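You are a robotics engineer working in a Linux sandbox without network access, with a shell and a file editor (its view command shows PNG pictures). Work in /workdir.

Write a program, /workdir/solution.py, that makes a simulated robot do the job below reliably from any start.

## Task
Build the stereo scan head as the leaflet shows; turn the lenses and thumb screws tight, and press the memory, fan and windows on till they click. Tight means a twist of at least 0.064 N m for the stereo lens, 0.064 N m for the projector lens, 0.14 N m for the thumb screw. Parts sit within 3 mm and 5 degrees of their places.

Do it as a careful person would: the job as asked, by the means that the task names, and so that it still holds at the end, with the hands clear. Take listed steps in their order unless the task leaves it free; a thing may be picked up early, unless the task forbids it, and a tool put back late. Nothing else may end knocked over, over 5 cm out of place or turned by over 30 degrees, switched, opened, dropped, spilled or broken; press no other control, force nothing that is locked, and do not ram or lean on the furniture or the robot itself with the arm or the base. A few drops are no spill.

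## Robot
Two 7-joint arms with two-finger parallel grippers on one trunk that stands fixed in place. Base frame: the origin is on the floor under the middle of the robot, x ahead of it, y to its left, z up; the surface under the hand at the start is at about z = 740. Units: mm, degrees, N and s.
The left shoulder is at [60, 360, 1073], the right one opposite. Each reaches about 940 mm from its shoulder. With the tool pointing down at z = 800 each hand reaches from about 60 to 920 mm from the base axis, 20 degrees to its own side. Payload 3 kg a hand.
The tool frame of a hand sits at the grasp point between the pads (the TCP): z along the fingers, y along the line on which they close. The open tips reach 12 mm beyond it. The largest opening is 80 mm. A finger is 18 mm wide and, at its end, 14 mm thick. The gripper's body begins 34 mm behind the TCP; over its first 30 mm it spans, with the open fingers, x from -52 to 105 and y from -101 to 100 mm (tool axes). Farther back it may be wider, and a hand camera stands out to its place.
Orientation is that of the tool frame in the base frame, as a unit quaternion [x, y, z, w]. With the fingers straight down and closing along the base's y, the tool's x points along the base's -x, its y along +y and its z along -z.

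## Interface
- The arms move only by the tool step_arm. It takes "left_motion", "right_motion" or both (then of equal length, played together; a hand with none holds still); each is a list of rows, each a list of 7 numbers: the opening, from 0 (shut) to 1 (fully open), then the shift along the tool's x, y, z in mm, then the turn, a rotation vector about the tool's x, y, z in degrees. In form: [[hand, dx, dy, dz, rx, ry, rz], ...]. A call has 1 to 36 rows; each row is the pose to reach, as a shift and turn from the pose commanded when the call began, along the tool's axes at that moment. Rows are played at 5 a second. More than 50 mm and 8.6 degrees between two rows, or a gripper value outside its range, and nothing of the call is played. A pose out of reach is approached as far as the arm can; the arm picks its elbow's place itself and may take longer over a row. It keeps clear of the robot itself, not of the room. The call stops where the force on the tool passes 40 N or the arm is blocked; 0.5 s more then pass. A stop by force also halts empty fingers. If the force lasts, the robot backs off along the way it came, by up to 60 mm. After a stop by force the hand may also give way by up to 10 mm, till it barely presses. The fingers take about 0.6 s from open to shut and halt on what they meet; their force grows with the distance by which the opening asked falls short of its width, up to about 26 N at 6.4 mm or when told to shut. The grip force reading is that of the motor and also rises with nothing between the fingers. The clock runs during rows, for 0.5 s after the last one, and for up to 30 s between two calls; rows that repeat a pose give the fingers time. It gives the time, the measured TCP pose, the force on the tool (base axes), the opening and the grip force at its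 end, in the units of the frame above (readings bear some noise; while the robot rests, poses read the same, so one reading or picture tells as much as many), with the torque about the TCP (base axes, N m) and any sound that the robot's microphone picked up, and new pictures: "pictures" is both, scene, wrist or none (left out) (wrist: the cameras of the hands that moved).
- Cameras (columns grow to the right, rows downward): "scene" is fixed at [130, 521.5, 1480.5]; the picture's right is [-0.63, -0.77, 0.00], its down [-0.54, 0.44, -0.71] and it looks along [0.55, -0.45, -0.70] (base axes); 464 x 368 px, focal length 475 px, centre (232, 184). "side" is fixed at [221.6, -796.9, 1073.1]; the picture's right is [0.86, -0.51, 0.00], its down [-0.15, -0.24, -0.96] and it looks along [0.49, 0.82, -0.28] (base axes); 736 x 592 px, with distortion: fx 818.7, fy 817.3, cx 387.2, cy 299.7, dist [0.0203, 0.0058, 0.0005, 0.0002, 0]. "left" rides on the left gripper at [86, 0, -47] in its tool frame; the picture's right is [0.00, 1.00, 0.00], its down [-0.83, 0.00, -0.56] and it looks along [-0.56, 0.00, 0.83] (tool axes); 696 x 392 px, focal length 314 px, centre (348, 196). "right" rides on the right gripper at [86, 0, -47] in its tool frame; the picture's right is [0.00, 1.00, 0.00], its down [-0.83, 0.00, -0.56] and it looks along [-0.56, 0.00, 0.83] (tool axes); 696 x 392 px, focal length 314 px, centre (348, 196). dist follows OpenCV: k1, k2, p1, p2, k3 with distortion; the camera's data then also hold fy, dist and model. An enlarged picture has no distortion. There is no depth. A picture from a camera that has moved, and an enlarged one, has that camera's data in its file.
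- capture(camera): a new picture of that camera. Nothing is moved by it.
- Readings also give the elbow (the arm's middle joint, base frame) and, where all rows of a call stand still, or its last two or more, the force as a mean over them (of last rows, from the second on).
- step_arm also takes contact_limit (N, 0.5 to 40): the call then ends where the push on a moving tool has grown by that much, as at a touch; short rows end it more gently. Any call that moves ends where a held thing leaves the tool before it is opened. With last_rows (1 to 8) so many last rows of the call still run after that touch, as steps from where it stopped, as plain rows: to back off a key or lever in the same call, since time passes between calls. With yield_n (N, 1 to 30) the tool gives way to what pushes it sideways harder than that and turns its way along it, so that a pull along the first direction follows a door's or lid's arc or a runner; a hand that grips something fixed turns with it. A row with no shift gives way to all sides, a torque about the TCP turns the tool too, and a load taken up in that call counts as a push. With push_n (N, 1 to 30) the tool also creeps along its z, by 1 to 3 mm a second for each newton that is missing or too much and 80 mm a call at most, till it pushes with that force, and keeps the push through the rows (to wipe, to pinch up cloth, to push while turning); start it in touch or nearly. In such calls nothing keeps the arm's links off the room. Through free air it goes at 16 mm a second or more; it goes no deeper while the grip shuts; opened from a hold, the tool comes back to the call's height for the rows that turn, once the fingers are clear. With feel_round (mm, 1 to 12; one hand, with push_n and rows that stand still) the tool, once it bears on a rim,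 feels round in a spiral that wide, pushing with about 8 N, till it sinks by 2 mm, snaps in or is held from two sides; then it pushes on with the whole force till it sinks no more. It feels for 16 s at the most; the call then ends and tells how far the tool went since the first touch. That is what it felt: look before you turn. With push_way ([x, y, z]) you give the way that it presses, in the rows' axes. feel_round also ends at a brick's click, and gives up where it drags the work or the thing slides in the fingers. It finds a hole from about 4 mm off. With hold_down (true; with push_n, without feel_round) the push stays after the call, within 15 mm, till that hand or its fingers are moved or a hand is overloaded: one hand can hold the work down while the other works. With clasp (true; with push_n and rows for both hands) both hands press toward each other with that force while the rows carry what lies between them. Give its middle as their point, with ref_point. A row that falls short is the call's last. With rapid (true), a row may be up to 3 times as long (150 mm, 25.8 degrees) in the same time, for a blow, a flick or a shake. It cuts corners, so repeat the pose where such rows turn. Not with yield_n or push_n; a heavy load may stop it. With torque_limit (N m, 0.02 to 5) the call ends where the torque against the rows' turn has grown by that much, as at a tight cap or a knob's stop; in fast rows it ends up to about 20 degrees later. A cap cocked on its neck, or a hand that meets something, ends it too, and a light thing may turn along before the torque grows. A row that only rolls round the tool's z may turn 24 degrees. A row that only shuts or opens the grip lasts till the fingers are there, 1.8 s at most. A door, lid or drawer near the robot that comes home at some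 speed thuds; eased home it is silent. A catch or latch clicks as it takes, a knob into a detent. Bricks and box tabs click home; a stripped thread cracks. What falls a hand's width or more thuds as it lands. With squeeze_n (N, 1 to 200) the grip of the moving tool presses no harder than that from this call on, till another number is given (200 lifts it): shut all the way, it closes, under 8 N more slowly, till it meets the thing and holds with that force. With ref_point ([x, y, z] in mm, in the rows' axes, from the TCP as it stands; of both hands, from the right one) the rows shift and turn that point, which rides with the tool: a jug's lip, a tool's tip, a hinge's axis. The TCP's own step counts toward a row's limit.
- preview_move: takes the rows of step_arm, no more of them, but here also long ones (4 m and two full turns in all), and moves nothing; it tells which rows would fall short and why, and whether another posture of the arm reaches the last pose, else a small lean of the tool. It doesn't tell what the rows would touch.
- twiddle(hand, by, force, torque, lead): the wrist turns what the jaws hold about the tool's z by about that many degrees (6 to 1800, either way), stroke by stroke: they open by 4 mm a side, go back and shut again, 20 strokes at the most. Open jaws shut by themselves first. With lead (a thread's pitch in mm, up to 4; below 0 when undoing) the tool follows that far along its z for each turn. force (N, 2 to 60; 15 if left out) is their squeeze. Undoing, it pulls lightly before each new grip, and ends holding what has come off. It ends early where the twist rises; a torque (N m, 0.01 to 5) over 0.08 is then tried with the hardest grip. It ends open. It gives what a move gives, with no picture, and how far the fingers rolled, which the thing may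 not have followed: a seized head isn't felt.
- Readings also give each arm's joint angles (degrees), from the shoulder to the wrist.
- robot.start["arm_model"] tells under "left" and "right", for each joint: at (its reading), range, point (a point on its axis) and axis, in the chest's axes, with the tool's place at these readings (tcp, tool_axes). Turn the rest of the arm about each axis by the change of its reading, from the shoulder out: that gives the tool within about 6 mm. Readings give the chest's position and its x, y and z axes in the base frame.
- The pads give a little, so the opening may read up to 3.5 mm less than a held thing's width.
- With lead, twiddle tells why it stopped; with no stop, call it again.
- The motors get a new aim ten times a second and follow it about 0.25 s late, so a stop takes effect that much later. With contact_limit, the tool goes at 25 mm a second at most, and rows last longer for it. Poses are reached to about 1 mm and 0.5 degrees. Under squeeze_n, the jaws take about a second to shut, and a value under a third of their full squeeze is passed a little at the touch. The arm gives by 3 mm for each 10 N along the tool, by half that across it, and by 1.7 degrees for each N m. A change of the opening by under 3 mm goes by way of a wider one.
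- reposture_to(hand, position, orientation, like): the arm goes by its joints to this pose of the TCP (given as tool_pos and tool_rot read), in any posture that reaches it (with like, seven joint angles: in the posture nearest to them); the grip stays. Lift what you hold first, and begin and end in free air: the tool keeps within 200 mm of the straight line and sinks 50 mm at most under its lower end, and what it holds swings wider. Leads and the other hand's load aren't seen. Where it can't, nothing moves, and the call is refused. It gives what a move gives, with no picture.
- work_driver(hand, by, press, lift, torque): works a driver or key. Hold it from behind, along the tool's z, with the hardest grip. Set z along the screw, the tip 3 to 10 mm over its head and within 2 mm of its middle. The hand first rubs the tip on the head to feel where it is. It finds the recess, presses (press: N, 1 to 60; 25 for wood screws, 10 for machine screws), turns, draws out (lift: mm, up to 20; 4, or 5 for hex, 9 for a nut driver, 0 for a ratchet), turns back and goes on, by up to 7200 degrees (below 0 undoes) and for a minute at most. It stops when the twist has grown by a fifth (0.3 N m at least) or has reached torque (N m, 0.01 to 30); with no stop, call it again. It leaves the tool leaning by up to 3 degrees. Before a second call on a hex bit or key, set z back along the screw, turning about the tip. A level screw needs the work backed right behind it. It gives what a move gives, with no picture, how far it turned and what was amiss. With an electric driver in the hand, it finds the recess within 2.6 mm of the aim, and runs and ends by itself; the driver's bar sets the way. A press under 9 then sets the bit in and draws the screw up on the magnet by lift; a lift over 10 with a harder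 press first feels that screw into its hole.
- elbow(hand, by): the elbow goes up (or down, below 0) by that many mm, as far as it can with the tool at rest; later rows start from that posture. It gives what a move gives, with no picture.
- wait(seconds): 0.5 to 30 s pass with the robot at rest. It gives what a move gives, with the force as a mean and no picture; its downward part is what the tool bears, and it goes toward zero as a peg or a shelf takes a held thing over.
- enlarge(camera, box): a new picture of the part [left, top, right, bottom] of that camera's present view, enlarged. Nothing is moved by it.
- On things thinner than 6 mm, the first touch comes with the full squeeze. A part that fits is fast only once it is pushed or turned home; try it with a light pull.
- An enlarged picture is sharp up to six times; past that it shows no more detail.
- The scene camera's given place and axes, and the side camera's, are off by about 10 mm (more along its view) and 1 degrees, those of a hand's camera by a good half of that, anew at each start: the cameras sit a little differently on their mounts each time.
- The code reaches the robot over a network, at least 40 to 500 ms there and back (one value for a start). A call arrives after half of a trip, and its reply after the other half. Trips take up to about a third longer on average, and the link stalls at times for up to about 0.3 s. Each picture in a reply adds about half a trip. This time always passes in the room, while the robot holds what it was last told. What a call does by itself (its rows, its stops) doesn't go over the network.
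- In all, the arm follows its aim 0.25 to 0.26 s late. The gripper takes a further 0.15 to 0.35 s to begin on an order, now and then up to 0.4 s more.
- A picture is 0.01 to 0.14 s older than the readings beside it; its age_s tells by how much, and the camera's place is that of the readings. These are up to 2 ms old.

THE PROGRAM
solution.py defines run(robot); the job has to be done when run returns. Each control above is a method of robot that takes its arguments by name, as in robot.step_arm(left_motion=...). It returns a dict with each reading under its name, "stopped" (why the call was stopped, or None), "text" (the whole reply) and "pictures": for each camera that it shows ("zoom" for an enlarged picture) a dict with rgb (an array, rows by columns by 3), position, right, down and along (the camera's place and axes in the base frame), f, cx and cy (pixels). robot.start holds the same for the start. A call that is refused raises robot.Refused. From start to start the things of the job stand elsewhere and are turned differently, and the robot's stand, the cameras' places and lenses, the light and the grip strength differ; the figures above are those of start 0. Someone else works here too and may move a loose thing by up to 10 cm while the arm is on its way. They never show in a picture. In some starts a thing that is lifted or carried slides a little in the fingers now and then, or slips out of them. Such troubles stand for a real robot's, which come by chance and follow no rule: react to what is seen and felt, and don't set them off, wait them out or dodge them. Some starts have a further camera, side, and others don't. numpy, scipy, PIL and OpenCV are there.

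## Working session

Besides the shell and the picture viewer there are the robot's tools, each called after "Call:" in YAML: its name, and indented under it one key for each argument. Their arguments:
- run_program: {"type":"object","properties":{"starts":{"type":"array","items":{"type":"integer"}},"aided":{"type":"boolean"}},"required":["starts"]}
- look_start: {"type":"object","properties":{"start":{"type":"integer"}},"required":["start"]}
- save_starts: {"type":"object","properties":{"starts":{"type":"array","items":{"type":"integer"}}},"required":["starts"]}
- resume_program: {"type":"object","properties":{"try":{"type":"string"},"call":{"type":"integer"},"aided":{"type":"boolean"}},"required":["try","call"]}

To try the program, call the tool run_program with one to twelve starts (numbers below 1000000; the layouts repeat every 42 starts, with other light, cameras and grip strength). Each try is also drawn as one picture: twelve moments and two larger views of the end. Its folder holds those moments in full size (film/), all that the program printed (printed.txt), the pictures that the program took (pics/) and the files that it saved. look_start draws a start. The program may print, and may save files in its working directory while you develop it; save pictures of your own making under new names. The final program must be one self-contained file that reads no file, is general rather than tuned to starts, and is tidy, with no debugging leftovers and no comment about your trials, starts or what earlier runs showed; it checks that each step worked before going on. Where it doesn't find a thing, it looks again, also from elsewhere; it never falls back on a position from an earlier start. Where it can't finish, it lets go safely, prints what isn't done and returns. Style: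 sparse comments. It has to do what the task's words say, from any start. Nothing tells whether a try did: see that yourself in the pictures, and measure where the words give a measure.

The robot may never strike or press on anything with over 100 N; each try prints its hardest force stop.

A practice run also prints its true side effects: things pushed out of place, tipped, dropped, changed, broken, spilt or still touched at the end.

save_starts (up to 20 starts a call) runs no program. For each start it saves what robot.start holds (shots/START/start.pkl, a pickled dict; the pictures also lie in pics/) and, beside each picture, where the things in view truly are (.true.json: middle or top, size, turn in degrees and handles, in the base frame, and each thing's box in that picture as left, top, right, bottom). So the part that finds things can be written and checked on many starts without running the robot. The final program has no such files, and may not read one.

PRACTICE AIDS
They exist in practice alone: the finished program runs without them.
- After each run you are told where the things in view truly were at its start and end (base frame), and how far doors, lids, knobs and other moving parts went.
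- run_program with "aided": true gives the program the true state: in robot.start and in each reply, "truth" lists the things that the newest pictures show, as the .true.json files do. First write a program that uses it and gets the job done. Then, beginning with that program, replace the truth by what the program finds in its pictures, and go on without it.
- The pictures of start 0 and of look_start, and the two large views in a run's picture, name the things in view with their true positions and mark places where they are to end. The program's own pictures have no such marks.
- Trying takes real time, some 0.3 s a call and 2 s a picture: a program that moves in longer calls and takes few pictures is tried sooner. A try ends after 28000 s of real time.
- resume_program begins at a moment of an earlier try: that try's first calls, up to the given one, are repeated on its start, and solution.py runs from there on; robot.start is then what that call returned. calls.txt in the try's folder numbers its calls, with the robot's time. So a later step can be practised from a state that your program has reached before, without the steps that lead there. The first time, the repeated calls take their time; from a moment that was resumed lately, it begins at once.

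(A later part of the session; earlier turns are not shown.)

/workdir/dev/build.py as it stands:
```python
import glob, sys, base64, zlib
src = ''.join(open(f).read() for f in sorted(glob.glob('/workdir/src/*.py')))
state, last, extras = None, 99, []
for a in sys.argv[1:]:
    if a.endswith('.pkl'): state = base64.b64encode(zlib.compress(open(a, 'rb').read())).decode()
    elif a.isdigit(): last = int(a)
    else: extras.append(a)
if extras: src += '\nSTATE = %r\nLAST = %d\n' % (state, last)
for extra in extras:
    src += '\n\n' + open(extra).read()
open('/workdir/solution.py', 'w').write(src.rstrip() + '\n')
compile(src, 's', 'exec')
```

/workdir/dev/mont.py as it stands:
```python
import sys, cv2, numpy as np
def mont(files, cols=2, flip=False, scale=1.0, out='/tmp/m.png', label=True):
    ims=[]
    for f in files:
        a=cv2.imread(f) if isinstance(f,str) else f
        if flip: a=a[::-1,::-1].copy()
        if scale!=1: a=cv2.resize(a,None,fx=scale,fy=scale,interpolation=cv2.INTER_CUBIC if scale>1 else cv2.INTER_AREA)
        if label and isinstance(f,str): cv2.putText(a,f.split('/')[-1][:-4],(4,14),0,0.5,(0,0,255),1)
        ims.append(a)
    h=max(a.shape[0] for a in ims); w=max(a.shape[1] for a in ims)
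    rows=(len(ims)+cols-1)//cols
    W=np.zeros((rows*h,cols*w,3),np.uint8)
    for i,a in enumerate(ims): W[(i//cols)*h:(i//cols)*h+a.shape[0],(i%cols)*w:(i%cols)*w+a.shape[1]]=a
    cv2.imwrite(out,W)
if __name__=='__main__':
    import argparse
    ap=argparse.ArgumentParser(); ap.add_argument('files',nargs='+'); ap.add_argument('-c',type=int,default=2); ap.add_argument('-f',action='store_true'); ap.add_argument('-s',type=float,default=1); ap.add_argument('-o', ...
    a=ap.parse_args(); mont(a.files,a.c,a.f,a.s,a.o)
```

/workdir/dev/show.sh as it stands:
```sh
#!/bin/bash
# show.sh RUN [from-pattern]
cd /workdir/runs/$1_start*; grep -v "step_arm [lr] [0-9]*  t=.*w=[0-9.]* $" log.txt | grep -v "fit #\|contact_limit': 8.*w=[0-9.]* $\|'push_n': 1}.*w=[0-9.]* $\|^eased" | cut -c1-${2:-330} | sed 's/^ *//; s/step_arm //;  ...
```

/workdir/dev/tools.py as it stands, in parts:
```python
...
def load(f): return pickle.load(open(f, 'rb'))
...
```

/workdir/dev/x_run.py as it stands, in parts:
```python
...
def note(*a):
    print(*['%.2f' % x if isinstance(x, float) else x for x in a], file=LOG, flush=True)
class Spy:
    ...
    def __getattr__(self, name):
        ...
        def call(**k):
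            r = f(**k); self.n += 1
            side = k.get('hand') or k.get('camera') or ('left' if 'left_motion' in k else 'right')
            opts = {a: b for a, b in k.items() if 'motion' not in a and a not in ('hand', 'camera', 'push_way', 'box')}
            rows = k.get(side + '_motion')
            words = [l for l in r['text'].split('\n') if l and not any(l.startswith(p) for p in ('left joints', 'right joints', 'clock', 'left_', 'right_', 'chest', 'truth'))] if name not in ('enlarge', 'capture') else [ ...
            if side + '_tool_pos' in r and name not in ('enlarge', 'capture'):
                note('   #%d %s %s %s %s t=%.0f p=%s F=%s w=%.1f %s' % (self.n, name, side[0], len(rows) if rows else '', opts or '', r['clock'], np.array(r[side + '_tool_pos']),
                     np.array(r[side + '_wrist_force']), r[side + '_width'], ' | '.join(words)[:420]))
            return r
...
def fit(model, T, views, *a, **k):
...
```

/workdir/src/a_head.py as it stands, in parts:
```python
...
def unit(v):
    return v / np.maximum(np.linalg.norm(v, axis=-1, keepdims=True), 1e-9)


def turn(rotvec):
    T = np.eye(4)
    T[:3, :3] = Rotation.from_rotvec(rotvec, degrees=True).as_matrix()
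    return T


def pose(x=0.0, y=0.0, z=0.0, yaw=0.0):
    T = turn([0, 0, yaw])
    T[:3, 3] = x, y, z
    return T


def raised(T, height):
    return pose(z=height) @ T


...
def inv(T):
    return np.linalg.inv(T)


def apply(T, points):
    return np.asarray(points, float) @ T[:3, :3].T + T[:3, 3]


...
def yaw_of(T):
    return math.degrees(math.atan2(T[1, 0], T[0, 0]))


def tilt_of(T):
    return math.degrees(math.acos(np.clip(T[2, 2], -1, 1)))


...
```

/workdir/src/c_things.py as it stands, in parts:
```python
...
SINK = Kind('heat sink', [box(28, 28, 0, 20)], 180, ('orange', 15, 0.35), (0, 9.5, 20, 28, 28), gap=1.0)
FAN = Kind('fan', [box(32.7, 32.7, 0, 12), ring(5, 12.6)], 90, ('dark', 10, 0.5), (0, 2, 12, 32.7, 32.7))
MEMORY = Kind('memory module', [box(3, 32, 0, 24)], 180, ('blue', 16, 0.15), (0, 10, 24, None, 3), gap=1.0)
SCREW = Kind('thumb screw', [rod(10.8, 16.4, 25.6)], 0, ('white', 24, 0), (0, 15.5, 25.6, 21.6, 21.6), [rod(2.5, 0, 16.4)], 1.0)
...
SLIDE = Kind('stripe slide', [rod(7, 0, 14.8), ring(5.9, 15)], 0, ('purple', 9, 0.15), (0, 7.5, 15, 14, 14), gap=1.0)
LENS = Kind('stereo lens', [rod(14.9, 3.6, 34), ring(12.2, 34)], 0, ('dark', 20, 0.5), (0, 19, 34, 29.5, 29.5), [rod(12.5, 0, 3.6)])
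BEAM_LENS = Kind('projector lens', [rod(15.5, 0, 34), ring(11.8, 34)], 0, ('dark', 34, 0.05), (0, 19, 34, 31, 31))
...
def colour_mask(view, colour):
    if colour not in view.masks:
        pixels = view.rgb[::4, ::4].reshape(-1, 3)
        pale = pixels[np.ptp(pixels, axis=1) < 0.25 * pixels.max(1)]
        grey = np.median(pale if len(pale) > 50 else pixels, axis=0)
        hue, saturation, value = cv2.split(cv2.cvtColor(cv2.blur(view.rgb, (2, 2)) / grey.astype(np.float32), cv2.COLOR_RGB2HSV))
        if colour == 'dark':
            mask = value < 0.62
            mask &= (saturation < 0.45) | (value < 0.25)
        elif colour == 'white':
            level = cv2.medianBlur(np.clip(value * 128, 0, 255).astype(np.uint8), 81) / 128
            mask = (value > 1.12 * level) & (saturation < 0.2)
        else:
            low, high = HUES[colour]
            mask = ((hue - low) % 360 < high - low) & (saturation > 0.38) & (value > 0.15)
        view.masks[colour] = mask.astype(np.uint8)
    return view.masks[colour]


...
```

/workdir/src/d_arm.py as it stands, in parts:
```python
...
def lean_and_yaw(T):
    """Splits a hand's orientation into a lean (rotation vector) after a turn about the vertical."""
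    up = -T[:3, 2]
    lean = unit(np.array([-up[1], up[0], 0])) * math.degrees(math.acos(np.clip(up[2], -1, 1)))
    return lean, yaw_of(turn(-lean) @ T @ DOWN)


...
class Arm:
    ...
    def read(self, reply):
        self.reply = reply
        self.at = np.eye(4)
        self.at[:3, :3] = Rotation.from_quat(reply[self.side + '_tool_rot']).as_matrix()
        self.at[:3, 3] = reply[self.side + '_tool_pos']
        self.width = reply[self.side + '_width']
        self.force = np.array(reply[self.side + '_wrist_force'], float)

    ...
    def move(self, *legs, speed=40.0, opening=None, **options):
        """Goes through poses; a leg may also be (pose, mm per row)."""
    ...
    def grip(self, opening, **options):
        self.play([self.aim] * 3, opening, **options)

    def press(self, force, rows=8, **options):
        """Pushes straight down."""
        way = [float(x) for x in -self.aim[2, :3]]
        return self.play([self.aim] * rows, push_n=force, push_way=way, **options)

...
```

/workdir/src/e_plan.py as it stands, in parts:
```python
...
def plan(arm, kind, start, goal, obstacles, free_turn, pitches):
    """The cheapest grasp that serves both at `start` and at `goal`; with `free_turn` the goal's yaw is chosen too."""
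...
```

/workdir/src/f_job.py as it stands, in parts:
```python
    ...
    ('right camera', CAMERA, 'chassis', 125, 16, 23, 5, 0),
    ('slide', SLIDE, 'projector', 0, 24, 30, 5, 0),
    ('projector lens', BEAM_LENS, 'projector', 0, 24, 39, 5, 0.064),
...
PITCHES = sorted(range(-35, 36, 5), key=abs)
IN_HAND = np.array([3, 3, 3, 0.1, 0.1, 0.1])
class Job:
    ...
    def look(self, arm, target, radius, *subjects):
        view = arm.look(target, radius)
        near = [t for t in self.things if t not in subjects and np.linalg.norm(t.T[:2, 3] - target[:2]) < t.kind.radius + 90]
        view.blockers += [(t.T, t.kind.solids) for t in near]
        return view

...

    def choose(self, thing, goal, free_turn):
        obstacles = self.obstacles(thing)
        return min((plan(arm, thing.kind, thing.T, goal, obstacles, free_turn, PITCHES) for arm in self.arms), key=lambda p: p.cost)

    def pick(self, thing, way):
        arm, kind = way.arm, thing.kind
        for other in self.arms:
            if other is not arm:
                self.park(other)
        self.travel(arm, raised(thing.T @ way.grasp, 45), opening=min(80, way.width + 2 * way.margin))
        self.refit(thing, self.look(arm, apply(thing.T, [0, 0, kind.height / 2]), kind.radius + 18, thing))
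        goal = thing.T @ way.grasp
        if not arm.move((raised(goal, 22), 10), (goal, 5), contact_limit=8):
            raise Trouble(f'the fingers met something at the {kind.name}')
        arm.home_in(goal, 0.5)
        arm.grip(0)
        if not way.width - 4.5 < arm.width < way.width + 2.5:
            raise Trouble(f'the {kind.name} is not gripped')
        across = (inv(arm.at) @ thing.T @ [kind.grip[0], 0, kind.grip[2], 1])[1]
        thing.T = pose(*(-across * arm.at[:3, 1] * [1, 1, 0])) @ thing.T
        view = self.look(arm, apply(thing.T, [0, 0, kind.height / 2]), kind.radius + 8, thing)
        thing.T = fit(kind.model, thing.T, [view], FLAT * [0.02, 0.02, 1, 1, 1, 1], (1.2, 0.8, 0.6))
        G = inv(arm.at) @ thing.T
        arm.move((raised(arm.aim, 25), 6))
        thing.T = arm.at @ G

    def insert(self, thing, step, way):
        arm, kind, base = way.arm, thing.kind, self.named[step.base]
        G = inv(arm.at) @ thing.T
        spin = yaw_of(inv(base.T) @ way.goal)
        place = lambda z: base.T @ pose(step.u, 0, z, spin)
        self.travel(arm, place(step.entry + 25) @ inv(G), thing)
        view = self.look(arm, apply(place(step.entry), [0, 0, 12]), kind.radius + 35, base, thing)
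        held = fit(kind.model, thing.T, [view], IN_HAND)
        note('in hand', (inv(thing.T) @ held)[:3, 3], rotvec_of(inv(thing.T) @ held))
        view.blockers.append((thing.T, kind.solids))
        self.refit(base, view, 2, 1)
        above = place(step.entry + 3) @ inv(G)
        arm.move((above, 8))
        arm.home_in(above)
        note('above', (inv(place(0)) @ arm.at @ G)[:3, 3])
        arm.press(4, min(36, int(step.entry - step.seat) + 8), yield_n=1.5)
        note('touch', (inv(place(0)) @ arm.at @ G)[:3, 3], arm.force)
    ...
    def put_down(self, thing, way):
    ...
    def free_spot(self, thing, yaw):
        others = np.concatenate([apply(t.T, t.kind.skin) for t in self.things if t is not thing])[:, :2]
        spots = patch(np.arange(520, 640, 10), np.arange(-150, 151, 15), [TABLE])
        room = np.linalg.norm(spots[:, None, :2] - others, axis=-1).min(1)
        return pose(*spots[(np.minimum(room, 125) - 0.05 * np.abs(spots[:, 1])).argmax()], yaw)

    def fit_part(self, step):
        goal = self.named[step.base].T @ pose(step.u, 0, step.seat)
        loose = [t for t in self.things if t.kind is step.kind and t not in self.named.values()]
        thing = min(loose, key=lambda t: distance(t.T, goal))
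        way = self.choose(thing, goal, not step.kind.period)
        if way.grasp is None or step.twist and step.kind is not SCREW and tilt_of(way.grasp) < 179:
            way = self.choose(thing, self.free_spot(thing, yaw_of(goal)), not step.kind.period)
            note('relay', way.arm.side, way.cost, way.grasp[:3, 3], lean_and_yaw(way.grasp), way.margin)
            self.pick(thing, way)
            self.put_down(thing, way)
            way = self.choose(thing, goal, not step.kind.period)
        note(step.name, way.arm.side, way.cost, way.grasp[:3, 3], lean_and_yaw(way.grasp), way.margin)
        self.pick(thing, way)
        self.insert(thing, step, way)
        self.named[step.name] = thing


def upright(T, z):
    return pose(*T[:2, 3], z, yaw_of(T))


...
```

Call:
resume_program:
  try: "015_start0"
  call: 74

```text
start 0: the program ran to its end; ended at 289 s after 70 calls; force stops 0; side effects: sc camera0 is still touched; picture: runs/016_start0/film.png
truly, at the start (base frame, mm): scanner chassis middle [696.0, 22.0, 782.0], turned -97.0 degrees; processor board middle [798.0, 235.0, 746.0], turned -90.0 degrees; copper heat sink middle [526.0, 221.0, 750.0], turned -88.0 degrees; camera module middle [567.0, -158.0, 756.0], turned -91.0 degrees; camera module middle [574.0, -298.0, 756.0], turned -72.0 degrees; pattern projector middle [528.0, -381.0, 755.0], turned -105.0 degrees; stripe slide middle [627.0, -261.0, 748.0], turned -71.0 degrees; texture camera middle [815.0, -314.0, 768.0], turned -99.0 degrees; drying cartridge middle [636.0, -391.0, 755.0], turned -91.0 degrees; scanner cover middle [858.0, -14.0, 776.0], turned -99.0 degrees; cooling fan middle [674.0, 274.0, 746.0], turned -79.0 degrees; memory module middle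 [874.0, 284.0, 770.0], turned -98.0 degrees; stereo lens middle [685.0, -259.0, 757.0], turned -107.0 degrees; stereo lens middle [666.0, -332.0, 757.0], turned -110.0 degrees; projector lens middle [781.0, -251.0, 757.0], turned -111.0 degrees; thumb screw middle [884.0, 359.0, 758.0], turned -98.0 degrees
truly, at the end (base frame, mm): scanner chassis middle [696.0, 22.0, 782.0], turned -97.0 degrees; processor board middle [705.0, 84.0, 771.0], turned -97.0 degrees; copper heat sink middle [707.0, 97.0, 779.0], turned -98.0 degrees; camera module middle [713.0, 145.0, 802.0], turned -96.0 degrees; camera module middle [574.0, -298.0, 756.0], turned -72.0 degrees; pattern projector middle [694.0, 4.0, 771.0], turned -97.0 degrees; stripe slide middle [627.0, -261.0, 748.0], turned -71.0 degrees; texture camera middle [815.0, -314.0, 768.0], turned -99.0 degrees; drying cartridge middle [636.0, -391.0, 755.0], turned -91.0 degrees; scanner cover middle [858.0, -14.0, 776.0], turned -99.0 degrees; cooling fan middle [707.0, 97.0, 791.0], turned -98.0 degrees; memory module middle [702.0, 62.0, 778.0], turned -98.0 degrees; stereo lens middle [685.0, -259.0, 757.0], turned -107.0 degrees; stereo lens middle [666.0, -332.0, 757.0], turned -110.0 degrees; projector lens middle [781.0, -251.0, 757.0], turned -111.0 degrees; thumb screw middle [884.0, 359.0, 758.0], turned -98.0 degrees

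    ~~~~~~~~~~~^^^^^^^^^^^^^^^^^^
  File "solution.py", line 918, in insert
    self.refit(base, view, 2, 1)
    ~~~~~~~~~~^^^^^^^^^^^^^^^^^^
  File "solution.py", line 879, in refit
    raise Trouble(f'the {thing.kind.name} is not where it was')
<run_path>.Trouble: the chassis is not where it was
```

```bash
/workdir/dev/show.sh 016
```

```text
memory left 7.64 [-0. -1.48 27.38] (array([10., -0., 0.]), 89.99999999999999) 7
in hand [-0.21 0.01 1.25] [ 1.74 0.59 -0.25]
above [-0.06 -0.4 12.23]
#90 l 15 {'push_n': 4, 'yield_n': 1.5} t=179 p=[700.5 61.8 800. ] F=[-1.1 1.3 4.3] w=2.2 
touch [-0.09 -0.08 6.93] [-1.1 1.3 4.3]
#91 l 6 {'push_n': 8} t=181 p=[700.5 61.9 798.4] F=[-2.7 1.7 7. ] w=2.2 
pressed [-0.19 -0.03 5.33] [-2.7 1.7 7. ]
#92 l 6 {'push_n': 14} t=183 p=[700.4 61.7 793.9] F=[-4.4 2.5 14.1] w=2.2 heard: snap
pressed [ 0.02 -0.08 0.83] [-4.4 2.5 14.1]
left [-0.72 0.2 0.93] [-0.21 -0.22 -0.27]
== checkpoint memory call 96
fan left 4.59 [-0. 0. 16.] (array([ 0., -0., 0.]), 0.0) 7
in hand [-0.01 -0.24 0.07] [-0.45 -0.44 -0.38]
above [-0.12 0.47 23. ]
#111 l 12 {'push_n': 4, 'yield_n': 1.5} t=219 p=[707.2 97.5 800.2] F=[-2.5 -0.1 4.2] w=32.5 heard: snap
touch [ 0.94 0.36 16. ] [-2.5 -0.1 4.2]
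#112 l 6 {'push_n': 8} t=221 p=[707.3 97.5 800.1] F=[-3.7 -0.5 7.8] w=32.5 
pressed [ 0.93 0.46 15.9 ] [-3.7 -0.5 7.8]
#113 l 6 {'push_n': 14} t=223 p=[707.4 97.4 800. ] F=[-6.2 1.1 13.1] w=32.5 
pressed [ 1.01 0.57 15.8 ] [-6.2 1.1 13.1]
left [ 0.56 0.24 16.1 ] [ 0.01 -0.09 -0.24]
== checkpoint fan call 117
projector right 1.46 [ 0. -0. 25.] (array([0., 0., 0.]), 180.0) 7
in hand [ 0.09 -0.15 -0.17] [-0.1 -1.22 0.2 ]
above [-0.07 -0.02 26.4 ]
#130 r 15 {'push_n': 4, 'yield_n': 1.5} t=262 p=[693.6 3.9 781.4] F=[0.9 1. 3.8] w=41.7 
touch [-0.68 -0.26 16.2 ] [0.9 1. 3.8]
left [ 0.01 -0.24 16.3 ] [ 0.09 0.09 -0.27]
== checkpoint projector call 134
left camera right 16.29 [ 5.21 -0. 33.68] (array([ 0., 25., 0.]), 180.0) 7
in hand [-0.18 -0.56 -0.3 ] [-0.18 -1.79 1.39]
Traceback (most recent call last):
File "solution.py", line 1059, in run
job.fit_part(step); save(job, step.name)
~~~~~~~~~~~~^^^^^^
File "solution.py", line 973, in fit_part
self.insert(thing, step, way)
~~~~~~~~~~~^^^^^^^^^^^^^^^^^^
File "solution.py", line 918, in insert
self.refit(base, view, 2, 1)
~~~~~~~~~~^^^^^^^^^^^^^^^^^^
File "solution.py", line 879, in refit
raise Trouble(f'the {thing.kind.name} is not where it was')
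<run_path>.Trouble: the chassis is not where it was
```

```bash
cd /workdir/runs/016_start0 && tail -16 log.txt | head -5 | cut -c1-200; python3 ../../dev/mont.py -c 2 $(ls v*.jpg | tail -2)
```

```text
      fit #144 ['CAMERA'] moved [-0.18 -0.56 -0.3 ] [-0.18 -1.79  1.39] support 0.90 0.83
in hand [-0.18 -0.56 -0.3 ] [-0.18 -1.79  1.39]
Traceback (most recent call last):
  File "solution.py", line 1059, in run
    job.fit_part(step); save(job, step.name)
```

View /tmp/m.png

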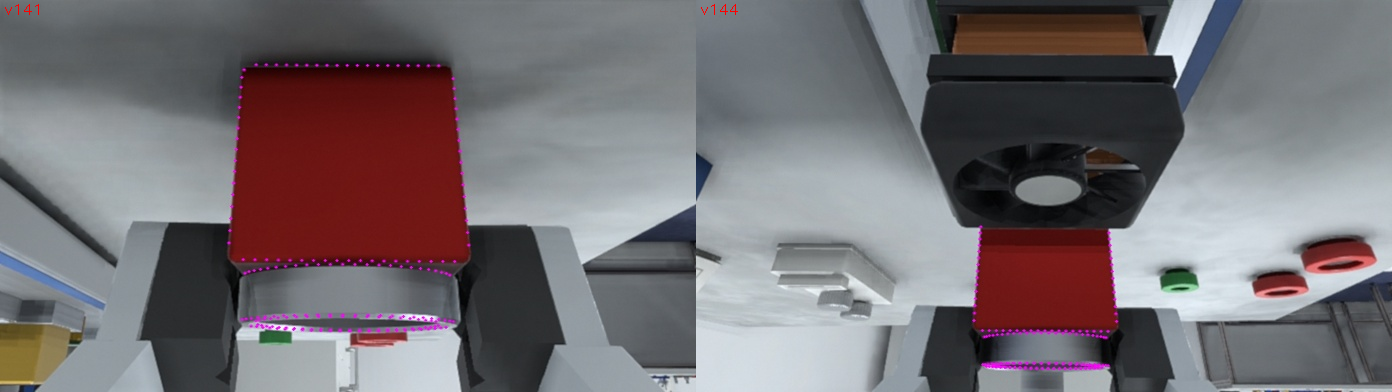

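```bash
cd /workdir && python3 - <<'EOF'
p='/workdir/src/f_job.py'
s=open(p).read()
a=s.index("        way = self.choose(thing, goal, not step.kind.period)\n        if way.grasp")
b=s.index("        note(step.name, way.arm.side")
s=s[:a]+'''        way = self.choose(thing, thing.T, goal)
        if step.kind not in (MEMORY, SCREW) and (way.grasp is None or tilt_of(way.grasp) < 179):
            spot = self.free_spot(thing, yaw_of(goal))
            if step.twist or self.choose(thing, spot, goal).cost + 2.5 < way.cost:
                way = self.choose(thing, thing.T, spot)
                note('relay', way.arm.side, way.cost, way.grasp[:3, 3], lean_and_yaw(way.grasp), way.margin)
                self.pick(thing, way)
                self.put_down(thing, way)
                way = self.choose(thing, thing.T, goal)
'''+s[b:]
s=s.replace('''    def choose(self, thing, goal, free_turn):
        obstacles = self.obstacles(thing)
        return min((plan(arm, thing.kind, thing.T, goal, obstacles, free_turn, PITCHES)''','''    def choose(self, thing, start, goal):
        obstacles, free_turn = self.obstacles(thing), not thing.kind.period
        return min((plan(arm, thing.kind, start, goal, obstacles, free_turn, PITCHES)''')
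open(p,'w').write(s)
EOF
python3 dev/build.py dev/x_run.py 13 runs/016_start0/ck_134.pkl
```

```text
(no output)
```

Call:
resume_program:
  try: "016_start0"
  call: 134

```text
start 0: the program ran to its end; ended at 443 s after 82 calls; force stops 0; side effects: sc lens1 is still touched; picture: runs/017_start0/film.png
truly, at the start (base frame, mm): scanner chassis middle [696.0, 22.0, 782.0], turned -97.0 degrees; processor board middle [798.0, 235.0, 746.0], turned -90.0 degrees; copper heat sink middle [526.0, 221.0, 750.0], turned -88.0 degrees; camera module middle [567.0, -158.0, 756.0], turned -91.0 degrees; camera module middle [574.0, -298.0, 756.0], turned -72.0 degrees; pattern projector middle [528.0, -381.0, 755.0], turned -105.0 degrees; stripe slide middle [627.0, -261.0, 748.0], turned -71.0 degrees; texture camera middle [815.0, -314.0, 768.0], turned -99.0 degrees; drying cartridge middle [636.0, -391.0, 755.0], turned -91.0 degrees; scanner cover middle [858.0, -14.0, 776.0], turned -99.0 degrees; cooling fan middle [674.0, 274.0, 746.0], turned -79.0 degrees; memory module middle [874.0, 284.0, 770.0], turned -98.0 degrees; stereo lens middle [685.0, -259.0, 757.0], turned -107.0 degrees; stereo lens middle [666.0, -332.0, 757.0], turned -110.0 degrees; projector lens middle [781.0, -251.0, 757.0], turned -111.0 degrees; thumb screw middle [884.0, 359.0, 758.0], turned -98.0 degrees
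truly, at the end (base frame, mm): scanner chassis middle [696.0, 22.0, 782.0], turned -97.0 degrees; processor board middle [705.0, 84.0, 771.0], turned -97.0 degrees; copper heat sink middle [706.0, 97.0, 779.0], turned -97.0 degrees; camera module middle [713.0, 146.0, 772.0], turned -97.0 degrees; camera module middle [680.0, -102.0, 772.0], turned -96.0 degrees; pattern projector middle [694.0, 4.0, 771.0], turned -97.0 degrees; stripe slide middle [693.0, 4.0, 787.0], turned -48.0 degrees; texture camera middle [815.0, -314.0, 768.0], turned -99.0 degrees; drying cartridge middle [636.0, -391.0, 755.0], turned -91.0 degrees; scanner cover middle [858.0, -14.0, 776.0], turned -99.0 degrees; cooling fan middle [706.0, 97.0, 791.0], turned -98.0 degrees; memory module middle [702.0, 62.0, 778.0], turned -98.0 degrees; stereo lens middle [685.0, -259.0, 757.0], turned -107.0 degrees; stereo lens middle [693.0, -1.0, 858.0], turned -73.0 degrees; projector lens middle [781.0, -251.0, 757.0], turned -111.0 degrees; thumb screw middle [884.0, 359.0, 758.0], turned -98.0 degrees
^^^^^^^^^^^^
  File "solution.py", line 913, in insert
    self.travel(arm, place(step.entry + 25) @ inv(G), thing)
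    ~~~~~~~~~~~^^^^^^^^^^^^^^^^^^^^^^^^^^^^^^^^^^^^^^^^^^^^^
  File "solution.py", line 868, in travel
    raise Trouble('the way was blocked')
<run_path>.Trouble: the way was blocked
```

```bash
/workdir/dev/show.sh 017
```

```text
relay right 1.26 [-0. -0. 25.] (array([ 0., -0., 0.]), 89.99999999999999) 7
#145 r 8 {'push_n': 3} t=293 p=[521.1 0.5 765.4] F=[-1. -0.5 3.5] w=29.5 
left camera left 1.13 [-0. 0. 25.] (array([ 0., -0., 0.]), 0.0) 7
in hand [ 1.27 0.16 -0.55] [ 0.34 -0.03 1.73]
above [ 0.23 -0.13 26.4 ]
#165 l 15 {'push_n': 4, 'yield_n': 1.5} t=336 p=[712.6 147.3 786. ] F=[-1.7 1.5 4.9] w=29.8 
touch [-0.63 -0.21 21. ] [-1.7 1.5 4.9]
left [-0.19 0.02 21.1 ] [ 0.07 0.09 -1.55]
== checkpoint left camera call 169
right camera right 1.27 [ 0. -0. 25.] (array([0., 0., 0.]), 180.0) 7
in hand [-1.34 0.1 -0.35] [0.19 0.71 0.71]
above [-0.06 -0.3 25.3 ]
#185 r 15 {'push_n': 4, 'yield_n': 1.5} t=379 p=[ 679.9 -102. 780.5] F=[-1.4 0.2 3.9] w=29.8 
touch [-0.77 -0.22 16. ] [-1.4 0.2 3.9]
left [-0.12 -0.17 16.2 ] [-0.01 0.19 -0.5 ]
== checkpoint right camera call 189
slide right 6.24 [ 0.68 -0.39 20.24] (array([2.5 , 4.33, 0. ]), 150.0) 7
in hand [-0.92 0.51 0.33] [ 0.5 -0.05 -0. ]
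above [ 0.23 0.03 33.6 ]
#204 r 14 {'push_n': 4, 'yield_n': 1.5} t=417 p=[693.4 3.4 799.8] F=[-0.6 0. 4.4] w=12.7 
touch [-0.7 0.25 23.41] [-0.6 0. 4.4]
left [-0.39 0.07 23.41] [ 0.2 -0.03 -0.03]
== checkpoint slide call 208
projector lens right 0.20 [ 0. -0. 31.] (array([0., 0., 0.]), 135.0) 7
#216 r 15 t=443 p=[692.8 -1.7 871. ] F=[ 0.2 -1. -1.5] w=28.9 right hand out of reach, approached as far as the arm can: row 12 (row 12: joint 1 at its end (1 is at the shoulder); short by 6.0 mm and 1.0 degrees)
Traceback (most recent call last):
File "solution.py", line 1061, in run
job.fit_part(step); save(job, step.name)
~~~~~~~~~~~~^^^^^^
File "solution.py", line 975, in fit_part
self.insert(thing, step, way)
~~~~~~~~~~~^^^^^^^^^^^^^^^^^^
File "solution.py", line 913, in insert
self.travel(arm, place(step.entry + 25) @ inv(G), thing)
~~~~~~~~~~~^^^^^^^^^^^^^^^^^^^^^^^^^^^^^^^^^^^^^^^^^^^^^
File "solution.py", line 868, in travel
raise Trouble('the way was blocked')
<run_path>.Trouble: the way was blocked
```

```bash
cd /workdir && python3 -c "
import pickle
s=pickle.load(open('shots/0/start.pkl','rb'))
m=s['arm_model']
for side in m:
    print(side)
    if isinstance(m[side],dict):
        for k,v in m[side].items():
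            if isinstance(v,list) and isinstance(v[0],dict):
                for j in v: print('  ',j)
            else: print('  ',k,v)
    else: print(m[side])
"; grep "lens\|fit #" runs/014_start0/log.txt | head -3; grep "CAMERA" runs/017_start0/log.txt; cd runs/017_start0; python3 ../../dev/mont.py -c 3 -s 0.8 $(ls v*.jpg | sed -n '3,5p;7,9p;11,13p')
```

```text
left
   at [18.38, -11.34, 5.81, 132.08, 1.33, 59.21, 23.38]
   range [[-164.0, 164.0], [-99.0, 99.0], [-164.0, 164.0], [6.0, 174.0], [-164.0, 164.0], [-33.0, 179.0], [-209.0, 119.0]]
   point [[60.0, 360.0, 0.0], [60.0, 360.0, 0.0], [1.0, 379.6, 309.8], [74.7, 346.3, 326.0], [415.5, 196.8, 200.3], [415.5, 196.8, 200.3], [496.3, 161.8, 93.3]]
   axis [[0.0, 0.0, -1.0], [0.3153, 0.949, 0.0], [0.1867, -0.062, -0.9805], [0.4079, 0.9128, 0.0199], [-0.7885, 0.3412, 0.5118], [0.3971, 0.9178, -0.0001], [-0.0001, 0.0001, 1.0]]
   slides [False, False, False, False, False, False, False]
   tcp [496.3, 161.8, -6.7]
   tool_axes [[-1.0, 0.0004, -0.0001], [0.0004, 1.0, -0.0001], [0.0001, -0.0001, -1.0]]
right
   at [9.47, 3.49, 5.16, 119.67, -0.38, 56.86, 14.84]
   range [[-164.0, 164.0], [-99.0, 99.0], [-164.0, 164.0], [6.0, 174.0], [-164.0, 164.0], [-33.0, 179.0], [-209.0, 119.0]]
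   point [[60.0, -360.0, 0.0], [60.0, -360.0, 0.0], [79.0, -356.8, 315.4], [158.7, -336.0, 310.4], [513.2, -242.8, 169.5], [513.2, -242.8, 169.5], [598.3, -220.3, 62.5]]
   axis [[0.0, 0.0, 1.0], [-0.1645, 0.9864, 0.0], [0.0601, 0.01, 0.9981], [-0.2523, 0.9676, 0.0055], [0.8094, 0.2142, -0.5468], [-0.2558, 0.9667, 0.0], [-0.0001, 0.0, -1.0]]
   slides [False, False, False, False, False, False, False]
   tcp [598.3, -220.3, -37.5]
   tool_axes [[-1.0, 0.0004, 0.0001], [0.0004, 1.0, 0.0], [-0.0001, 0.0, -1.0]]
stereo lens [ 684.98 -258.93  740.  ] -90.00
stereo lens [ 779.79 -250.82  740.  ] -90.00
projector lens [ 665.79 -330.39  740.  ] -90.00
      fit #136 ['CAMERA'] moved [ 0.29  0.16 -0.  ] [ 0.   -0.    2.73] support 0.81 1.00
      fit #141 ['CAMERA'] moved [0.17 0.36 0.  ] [-0.  -0.  -0.6] support 0.80 0.62
      fit #151 ['CAMERA'] moved [ 0.1  -0.24 -0.  ] [ 0.    0.   -1.43] support 0.77 1.00
      fit #154 ['CAMERA'] moved [ 0.05 -0.29 -0.  ] [ 0.  0. -2.] support 0.80 0.72
      fit #157 ['CAMERA'] moved [ 1.27  0.16 -0.55] [ 0.34 -0.03  1.73] support 0.77 0.71
      fit #169 ['CAMERA'] moved [ 0.54  0.24 -0.  ] [-0.   -0.   -1.44] support 0.60 0.70
      fit #172 ['CAMERA'] moved [ 0.11 -0.25 -0.  ] [ 0. -0. -1.] support 0.71 1.00
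      fit #176 ['CAMERA'] moved [-0.41  0.04  0.  ] [ 0.   -0.    0.03] support 0.72 0.60
      fit #179 ['CAMERA'] moved [-1.34  0.1  -0.35] [0.19 0.71 0.71] support 0.75 0.60
      fit #189 ['CAMERA'] moved [ 0.61  0.14 -0.  ] [-0.    0.   -0.57] support 0.82 0.61
```

View /tmp/m.png

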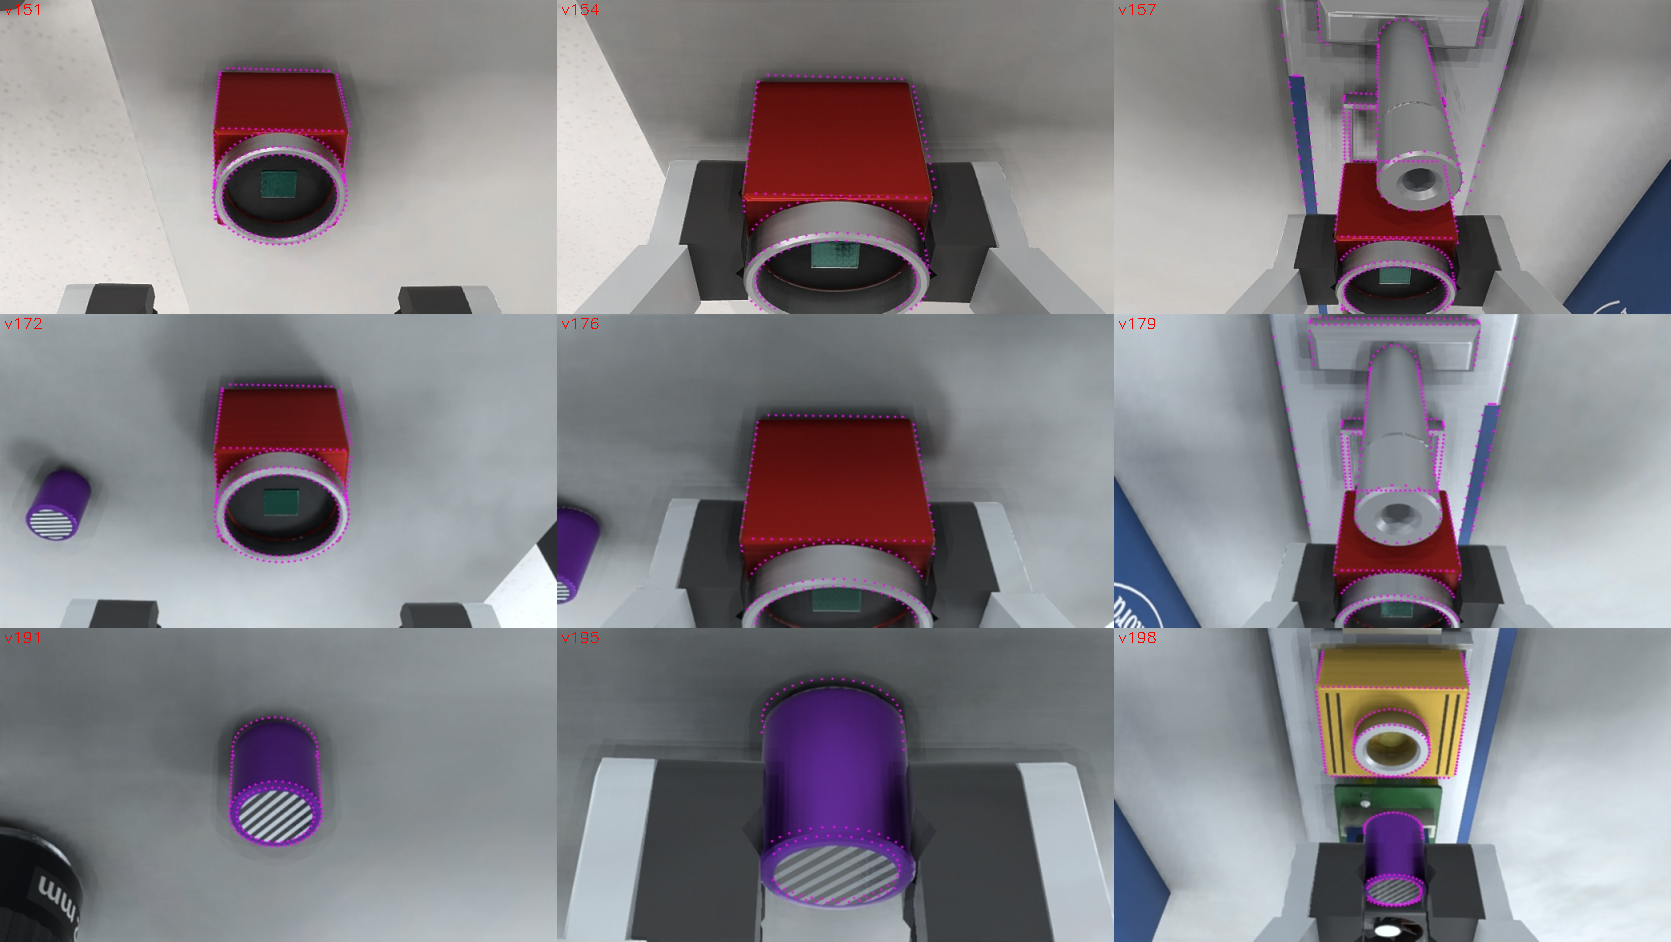

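```bash
cd /workdir
python3 - <<'EOF'
p='/workdir/src/c_things.py'
s=open(p).read()
s=s.replace("0, ('dark', 20, 0.5), (0, 19, 34, 29.5, 29.5)","0, ('black', 20, 0.4), (0, 19, 34, 29.5, 29.5)").replace("90, ('dark', 10, 0.5)","90, ('black', 10, 0.5)")
s=s.replace('''        if colour == 'dark':
            mask = value < 0.62
            mask &= (saturation < 0.45) | (value < 0.25)
''','''        if colour in ('dark', 'black'):
            mask = (value < (0.62 if colour == 'dark' else 0.38)) & ((saturation < 0.45) | (value < 0.25))
''')
open(p,'w').write(s)
p='/workdir/src/f_job.py'
s=open(p).read()
a=s.index("        across = (inv(arm.at)"); b=s.index("        arm.move((raised(arm.aim, 25), 6))")
s=s[:a]+'''        G = pinched(kind, inv(arm.at) @ thing.T)
'''+s[b:]
s=s.replace('''def upright(T, z):''','''def pinched(kind, G):
    """A part's pose in the tool frame once the pads have centred it and squared it up."""
    point = [kind.grip[0], 0, kind.grip[2]]
    x, _, z = apply(G, point)
    normal = G[:3, np.abs(G[1, :2]).argmax()] if kind.period else unit(np.cross(G[:3, 2], np.cross([0, 1, 0], G[:3, 2])))
    G = turn(np.degrees(np.cross(normal * np.sign(normal[1]), [0, 1, 0]))) @ G
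    return pose(*([x, 0, z] - apply(G, point))) @ G


def upright(T, z):''')
s=s.replace('''        view = self.look(arm, apply(place(step.entry), [0, 0, 12]), kind.radius + 35, base, thing)
        held = fit(kind.model, thing.T, [view], IN_HAND)
''','''        view = self.look(arm, apply(place(step.entry), [0, 0, 12]), kind.radius + 35, thing)
        held = fit(kind.model, thing.T, [view], IN_HAND)
        view.blockers = [b for b in view.blockers if b[0] is not base.T]
''')
s=s.replace("place(step.entry + 25) @ inv(G)","place(step.entry + 35) @ inv(G)").replace("[0, 0, 12]), kind.radius + 35","[0, 0, 17]), kind.radius + 35")
s=s.replace("('slide', SLIDE, 'projector', 0, 24,","('slide', SLIDE, 'projector', 0, 23.5,")
open(p,'w').write(s)
p='/workdir/dev/x_run.py'
s=open(p).read()
s=s.replace("note('   #%d %s %s %s %s t=%.0f p=%s F=%s w=%.1f %s' % (self.n, name, side[0], len(rows) if rows else '', opts or '', r['clock'], ","note('   #%d %s %s %s %s t=%.0f j=%s p=%s F=%s w=%.1f %s' % (self.n, name, side[0], len(rows) if rows else '', opts or '', r['clock'], ','.join('%.0f' % j for j in r[side + '_joint angles']), ")
s=s.replace("[:420]","[:700]")
open(p,'w').write(s)
EOF
sed -i 's#| sed .s/^ \*//;#| sed '"'"'s/ j=[-0-9,]*//; s/^ *//;#' dev/show.sh; cat dev/show.sh
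python3 - <<'EOF'
import pickle
S=pickle.load(open('/workdir/runs/017_start0/ck_208.pkl','rb'))
t=S['things']
i=[k for k,(n,d) in enumerate(t) if n=='BEAM_LENS'][0]; j=[k for k,(n,d) in enumerate(t) if n=='LENS' and d['T'][0,3]>750][0]
t[i][1]['T'],t[j][1]['T']=t[j][1]['T'],t[i][1]['T']
pickle.dump(S,open('/workdir/runs/017_start0/ck_208.pkl','wb'))
EOF
cd /workdir; python3 dev/build.py dev/x_run.py 13 runs/017_start0/ck_208.pkl
```

```text
#!/bin/bash
# show.sh RUN [from-pattern]
cd /workdir/runs/$1_start*; grep -v "step_arm [lr] [0-9]*  t=.*w=[0-9.]* $" log.txt | grep -v "fit #\|contact_limit': 8.*w=[0-9.]* $\|'push_n': 1}.*w=[0-9.]* $\|^eased" | cut -c1-${2:-330} | sed 's/ j=[-0-9,]*//; s/^ *//; s/step_arm //; s/  */ /g'
```

Call:
resume_program:
  try: "017_start0"
  call: 208

```text
start 0: the program ran to its end; ended at 445 s after 10 calls; force stops 0; side effects: sc beam lens is still touched; picture: runs/018_start0/film.png
truly, at the start (base frame, mm): scanner chassis middle [696.0, 22.0, 782.0], turned -97.0 degrees; processor board middle [798.0, 235.0, 746.0], turned -90.0 degrees; copper heat sink middle [526.0, 221.0, 750.0], turned -88.0 degrees; camera module middle [567.0, -158.0, 756.0], turned -91.0 degrees; camera module middle [574.0, -298.0, 756.0], turned -72.0 degrees; pattern projector middle [528.0, -381.0, 755.0], turned -105.0 degrees; stripe slide middle [627.0, -261.0, 748.0], turned -71.0 degrees; texture camera middle [815.0, -314.0, 768.0], turned -99.0 degrees; drying cartridge middle [636.0, -391.0, 755.0], turned -91.0 degrees; scanner cover middle [858.0, -14.0, 776.0], turned -99.0 degrees; cooling fan middle [674.0, 274.0, 746.0], turned -79.0 degrees; memory module middle [874.0, 284.0, 770.0], turned -98.0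 degrees; stereo lens middle [685.0, -259.0, 757.0], turned -107.0 degrees; stereo lens middle [666.0, -332.0, 757.0], turned -110.0 degrees; projector lens middle [781.0, -251.0, 757.0], turned -111.0 degrees; thumb screw middle [884.0, 359.0, 758.0], turned -98.0 degrees
truly, at the end (base frame, mm): scanner chassis middle [696.0, 22.0, 782.0], turned -97.0 degrees; processor board middle [705.0, 84.0, 771.0], turned -97.0 degrees; copper heat sink middle [706.0, 97.0, 779.0], turned -97.0 degrees; camera module middle [713.0, 146.0, 772.0], turned -97.0 degrees; camera module middle [680.0, -102.0, 772.0], turned -97.0 degrees; pattern projector middle [694.0, 4.0, 771.0], turned -97.0 degrees; stripe slide middle [693.0, 4.0, 787.0], turned -48.0 degrees; texture camera middle [815.0, -314.0, 768.0], turned -99.0 degrees; drying cartridge middle [636.0, -391.0, 755.0], turned -91.0 degrees; scanner cover middle [858.0, -14.0, 776.0], turned -99.0 degrees; cooling fan middle [706.0, 97.0, 791.0], turned -98.0 degrees; memory module middle [702.0, 62.0, 778.0], turned -98.0 degrees; stereo lens middle [685.0, -259.0, 757.0], turned -107.0 degrees; stereo lens middle [666.0, -332.0, 757.0], turned -110.0 degrees; projector lens middle [695.0, -2.0, 848.0], turned -104.0 degrees; thumb screw middle [884.0, 359.0, 758.0], turned -98.0 degrees
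^^^^^^^^^^^^
  File "solution.py", line 908, in insert
    self.travel(arm, place(step.entry + 35) @ inv(G), thing)
    ~~~~~~~~~~~^^^^^^^^^^^^^^^^^^^^^^^^^^^^^^^^^^^^^^^^^^^^^
  File "solution.py", line 867, in travel
    raise Trouble('the way was blocked')
<run_path>.Trouble: the way was blocked
```

```bash
/workdir/dev/show.sh 018 700; grep -o "#[0-9]* step_arm . [0-9]*\|j=[-0-9,]*" /workdir/runs/018_start0/log.txt | paste - - | awk '$4>8' | head -20
```

```text
projector lens right 0.32 [ 0. -0. 31.] (array([0., 0., 0.]), 165.0) 7
#218 r 12 t=445 p=[695.5 -2.2 862.1] F=[ 0.3 -0.5 -0.9] w=29.9 right hand out of reach, approached as far as the arm can: row 11 (row 11: joint 1 at its end (1 is at the shoulder); short by 4.0 mm and 0.0 degrees)
Traceback (most recent call last):
File "solution.py", line 1066, in run
job.fit_part(step); save(job, step.name)
~~~~~~~~~~~~^^^^^^
File "solution.py", line 971, in fit_part
self.insert(thing, step, way)
~~~~~~~~~~~^^^^^^^^^^^^^^^^^^
File "solution.py", line 908, in insert
self.travel(arm, place(step.entry + 35) @ inv(G), thing)
~~~~~~~~~~~^^^^^^^^^^^^^^^^^^^^^^^^^^^^^^^^^^^^^^^^^^^^^
File "solution.py", line 867, in travel
raise Trouble('the way was blocked')
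<run_path>.Trouble: the way was blocked

#209 step_arm r 11	j=146,-80,-108,76,-75,76,-37
#211 step_arm r 10	j=148,-84,-111,73,-77,72,-38
#218 step_arm r 12	j=164,-89,-92,76,-89,88,-23
```

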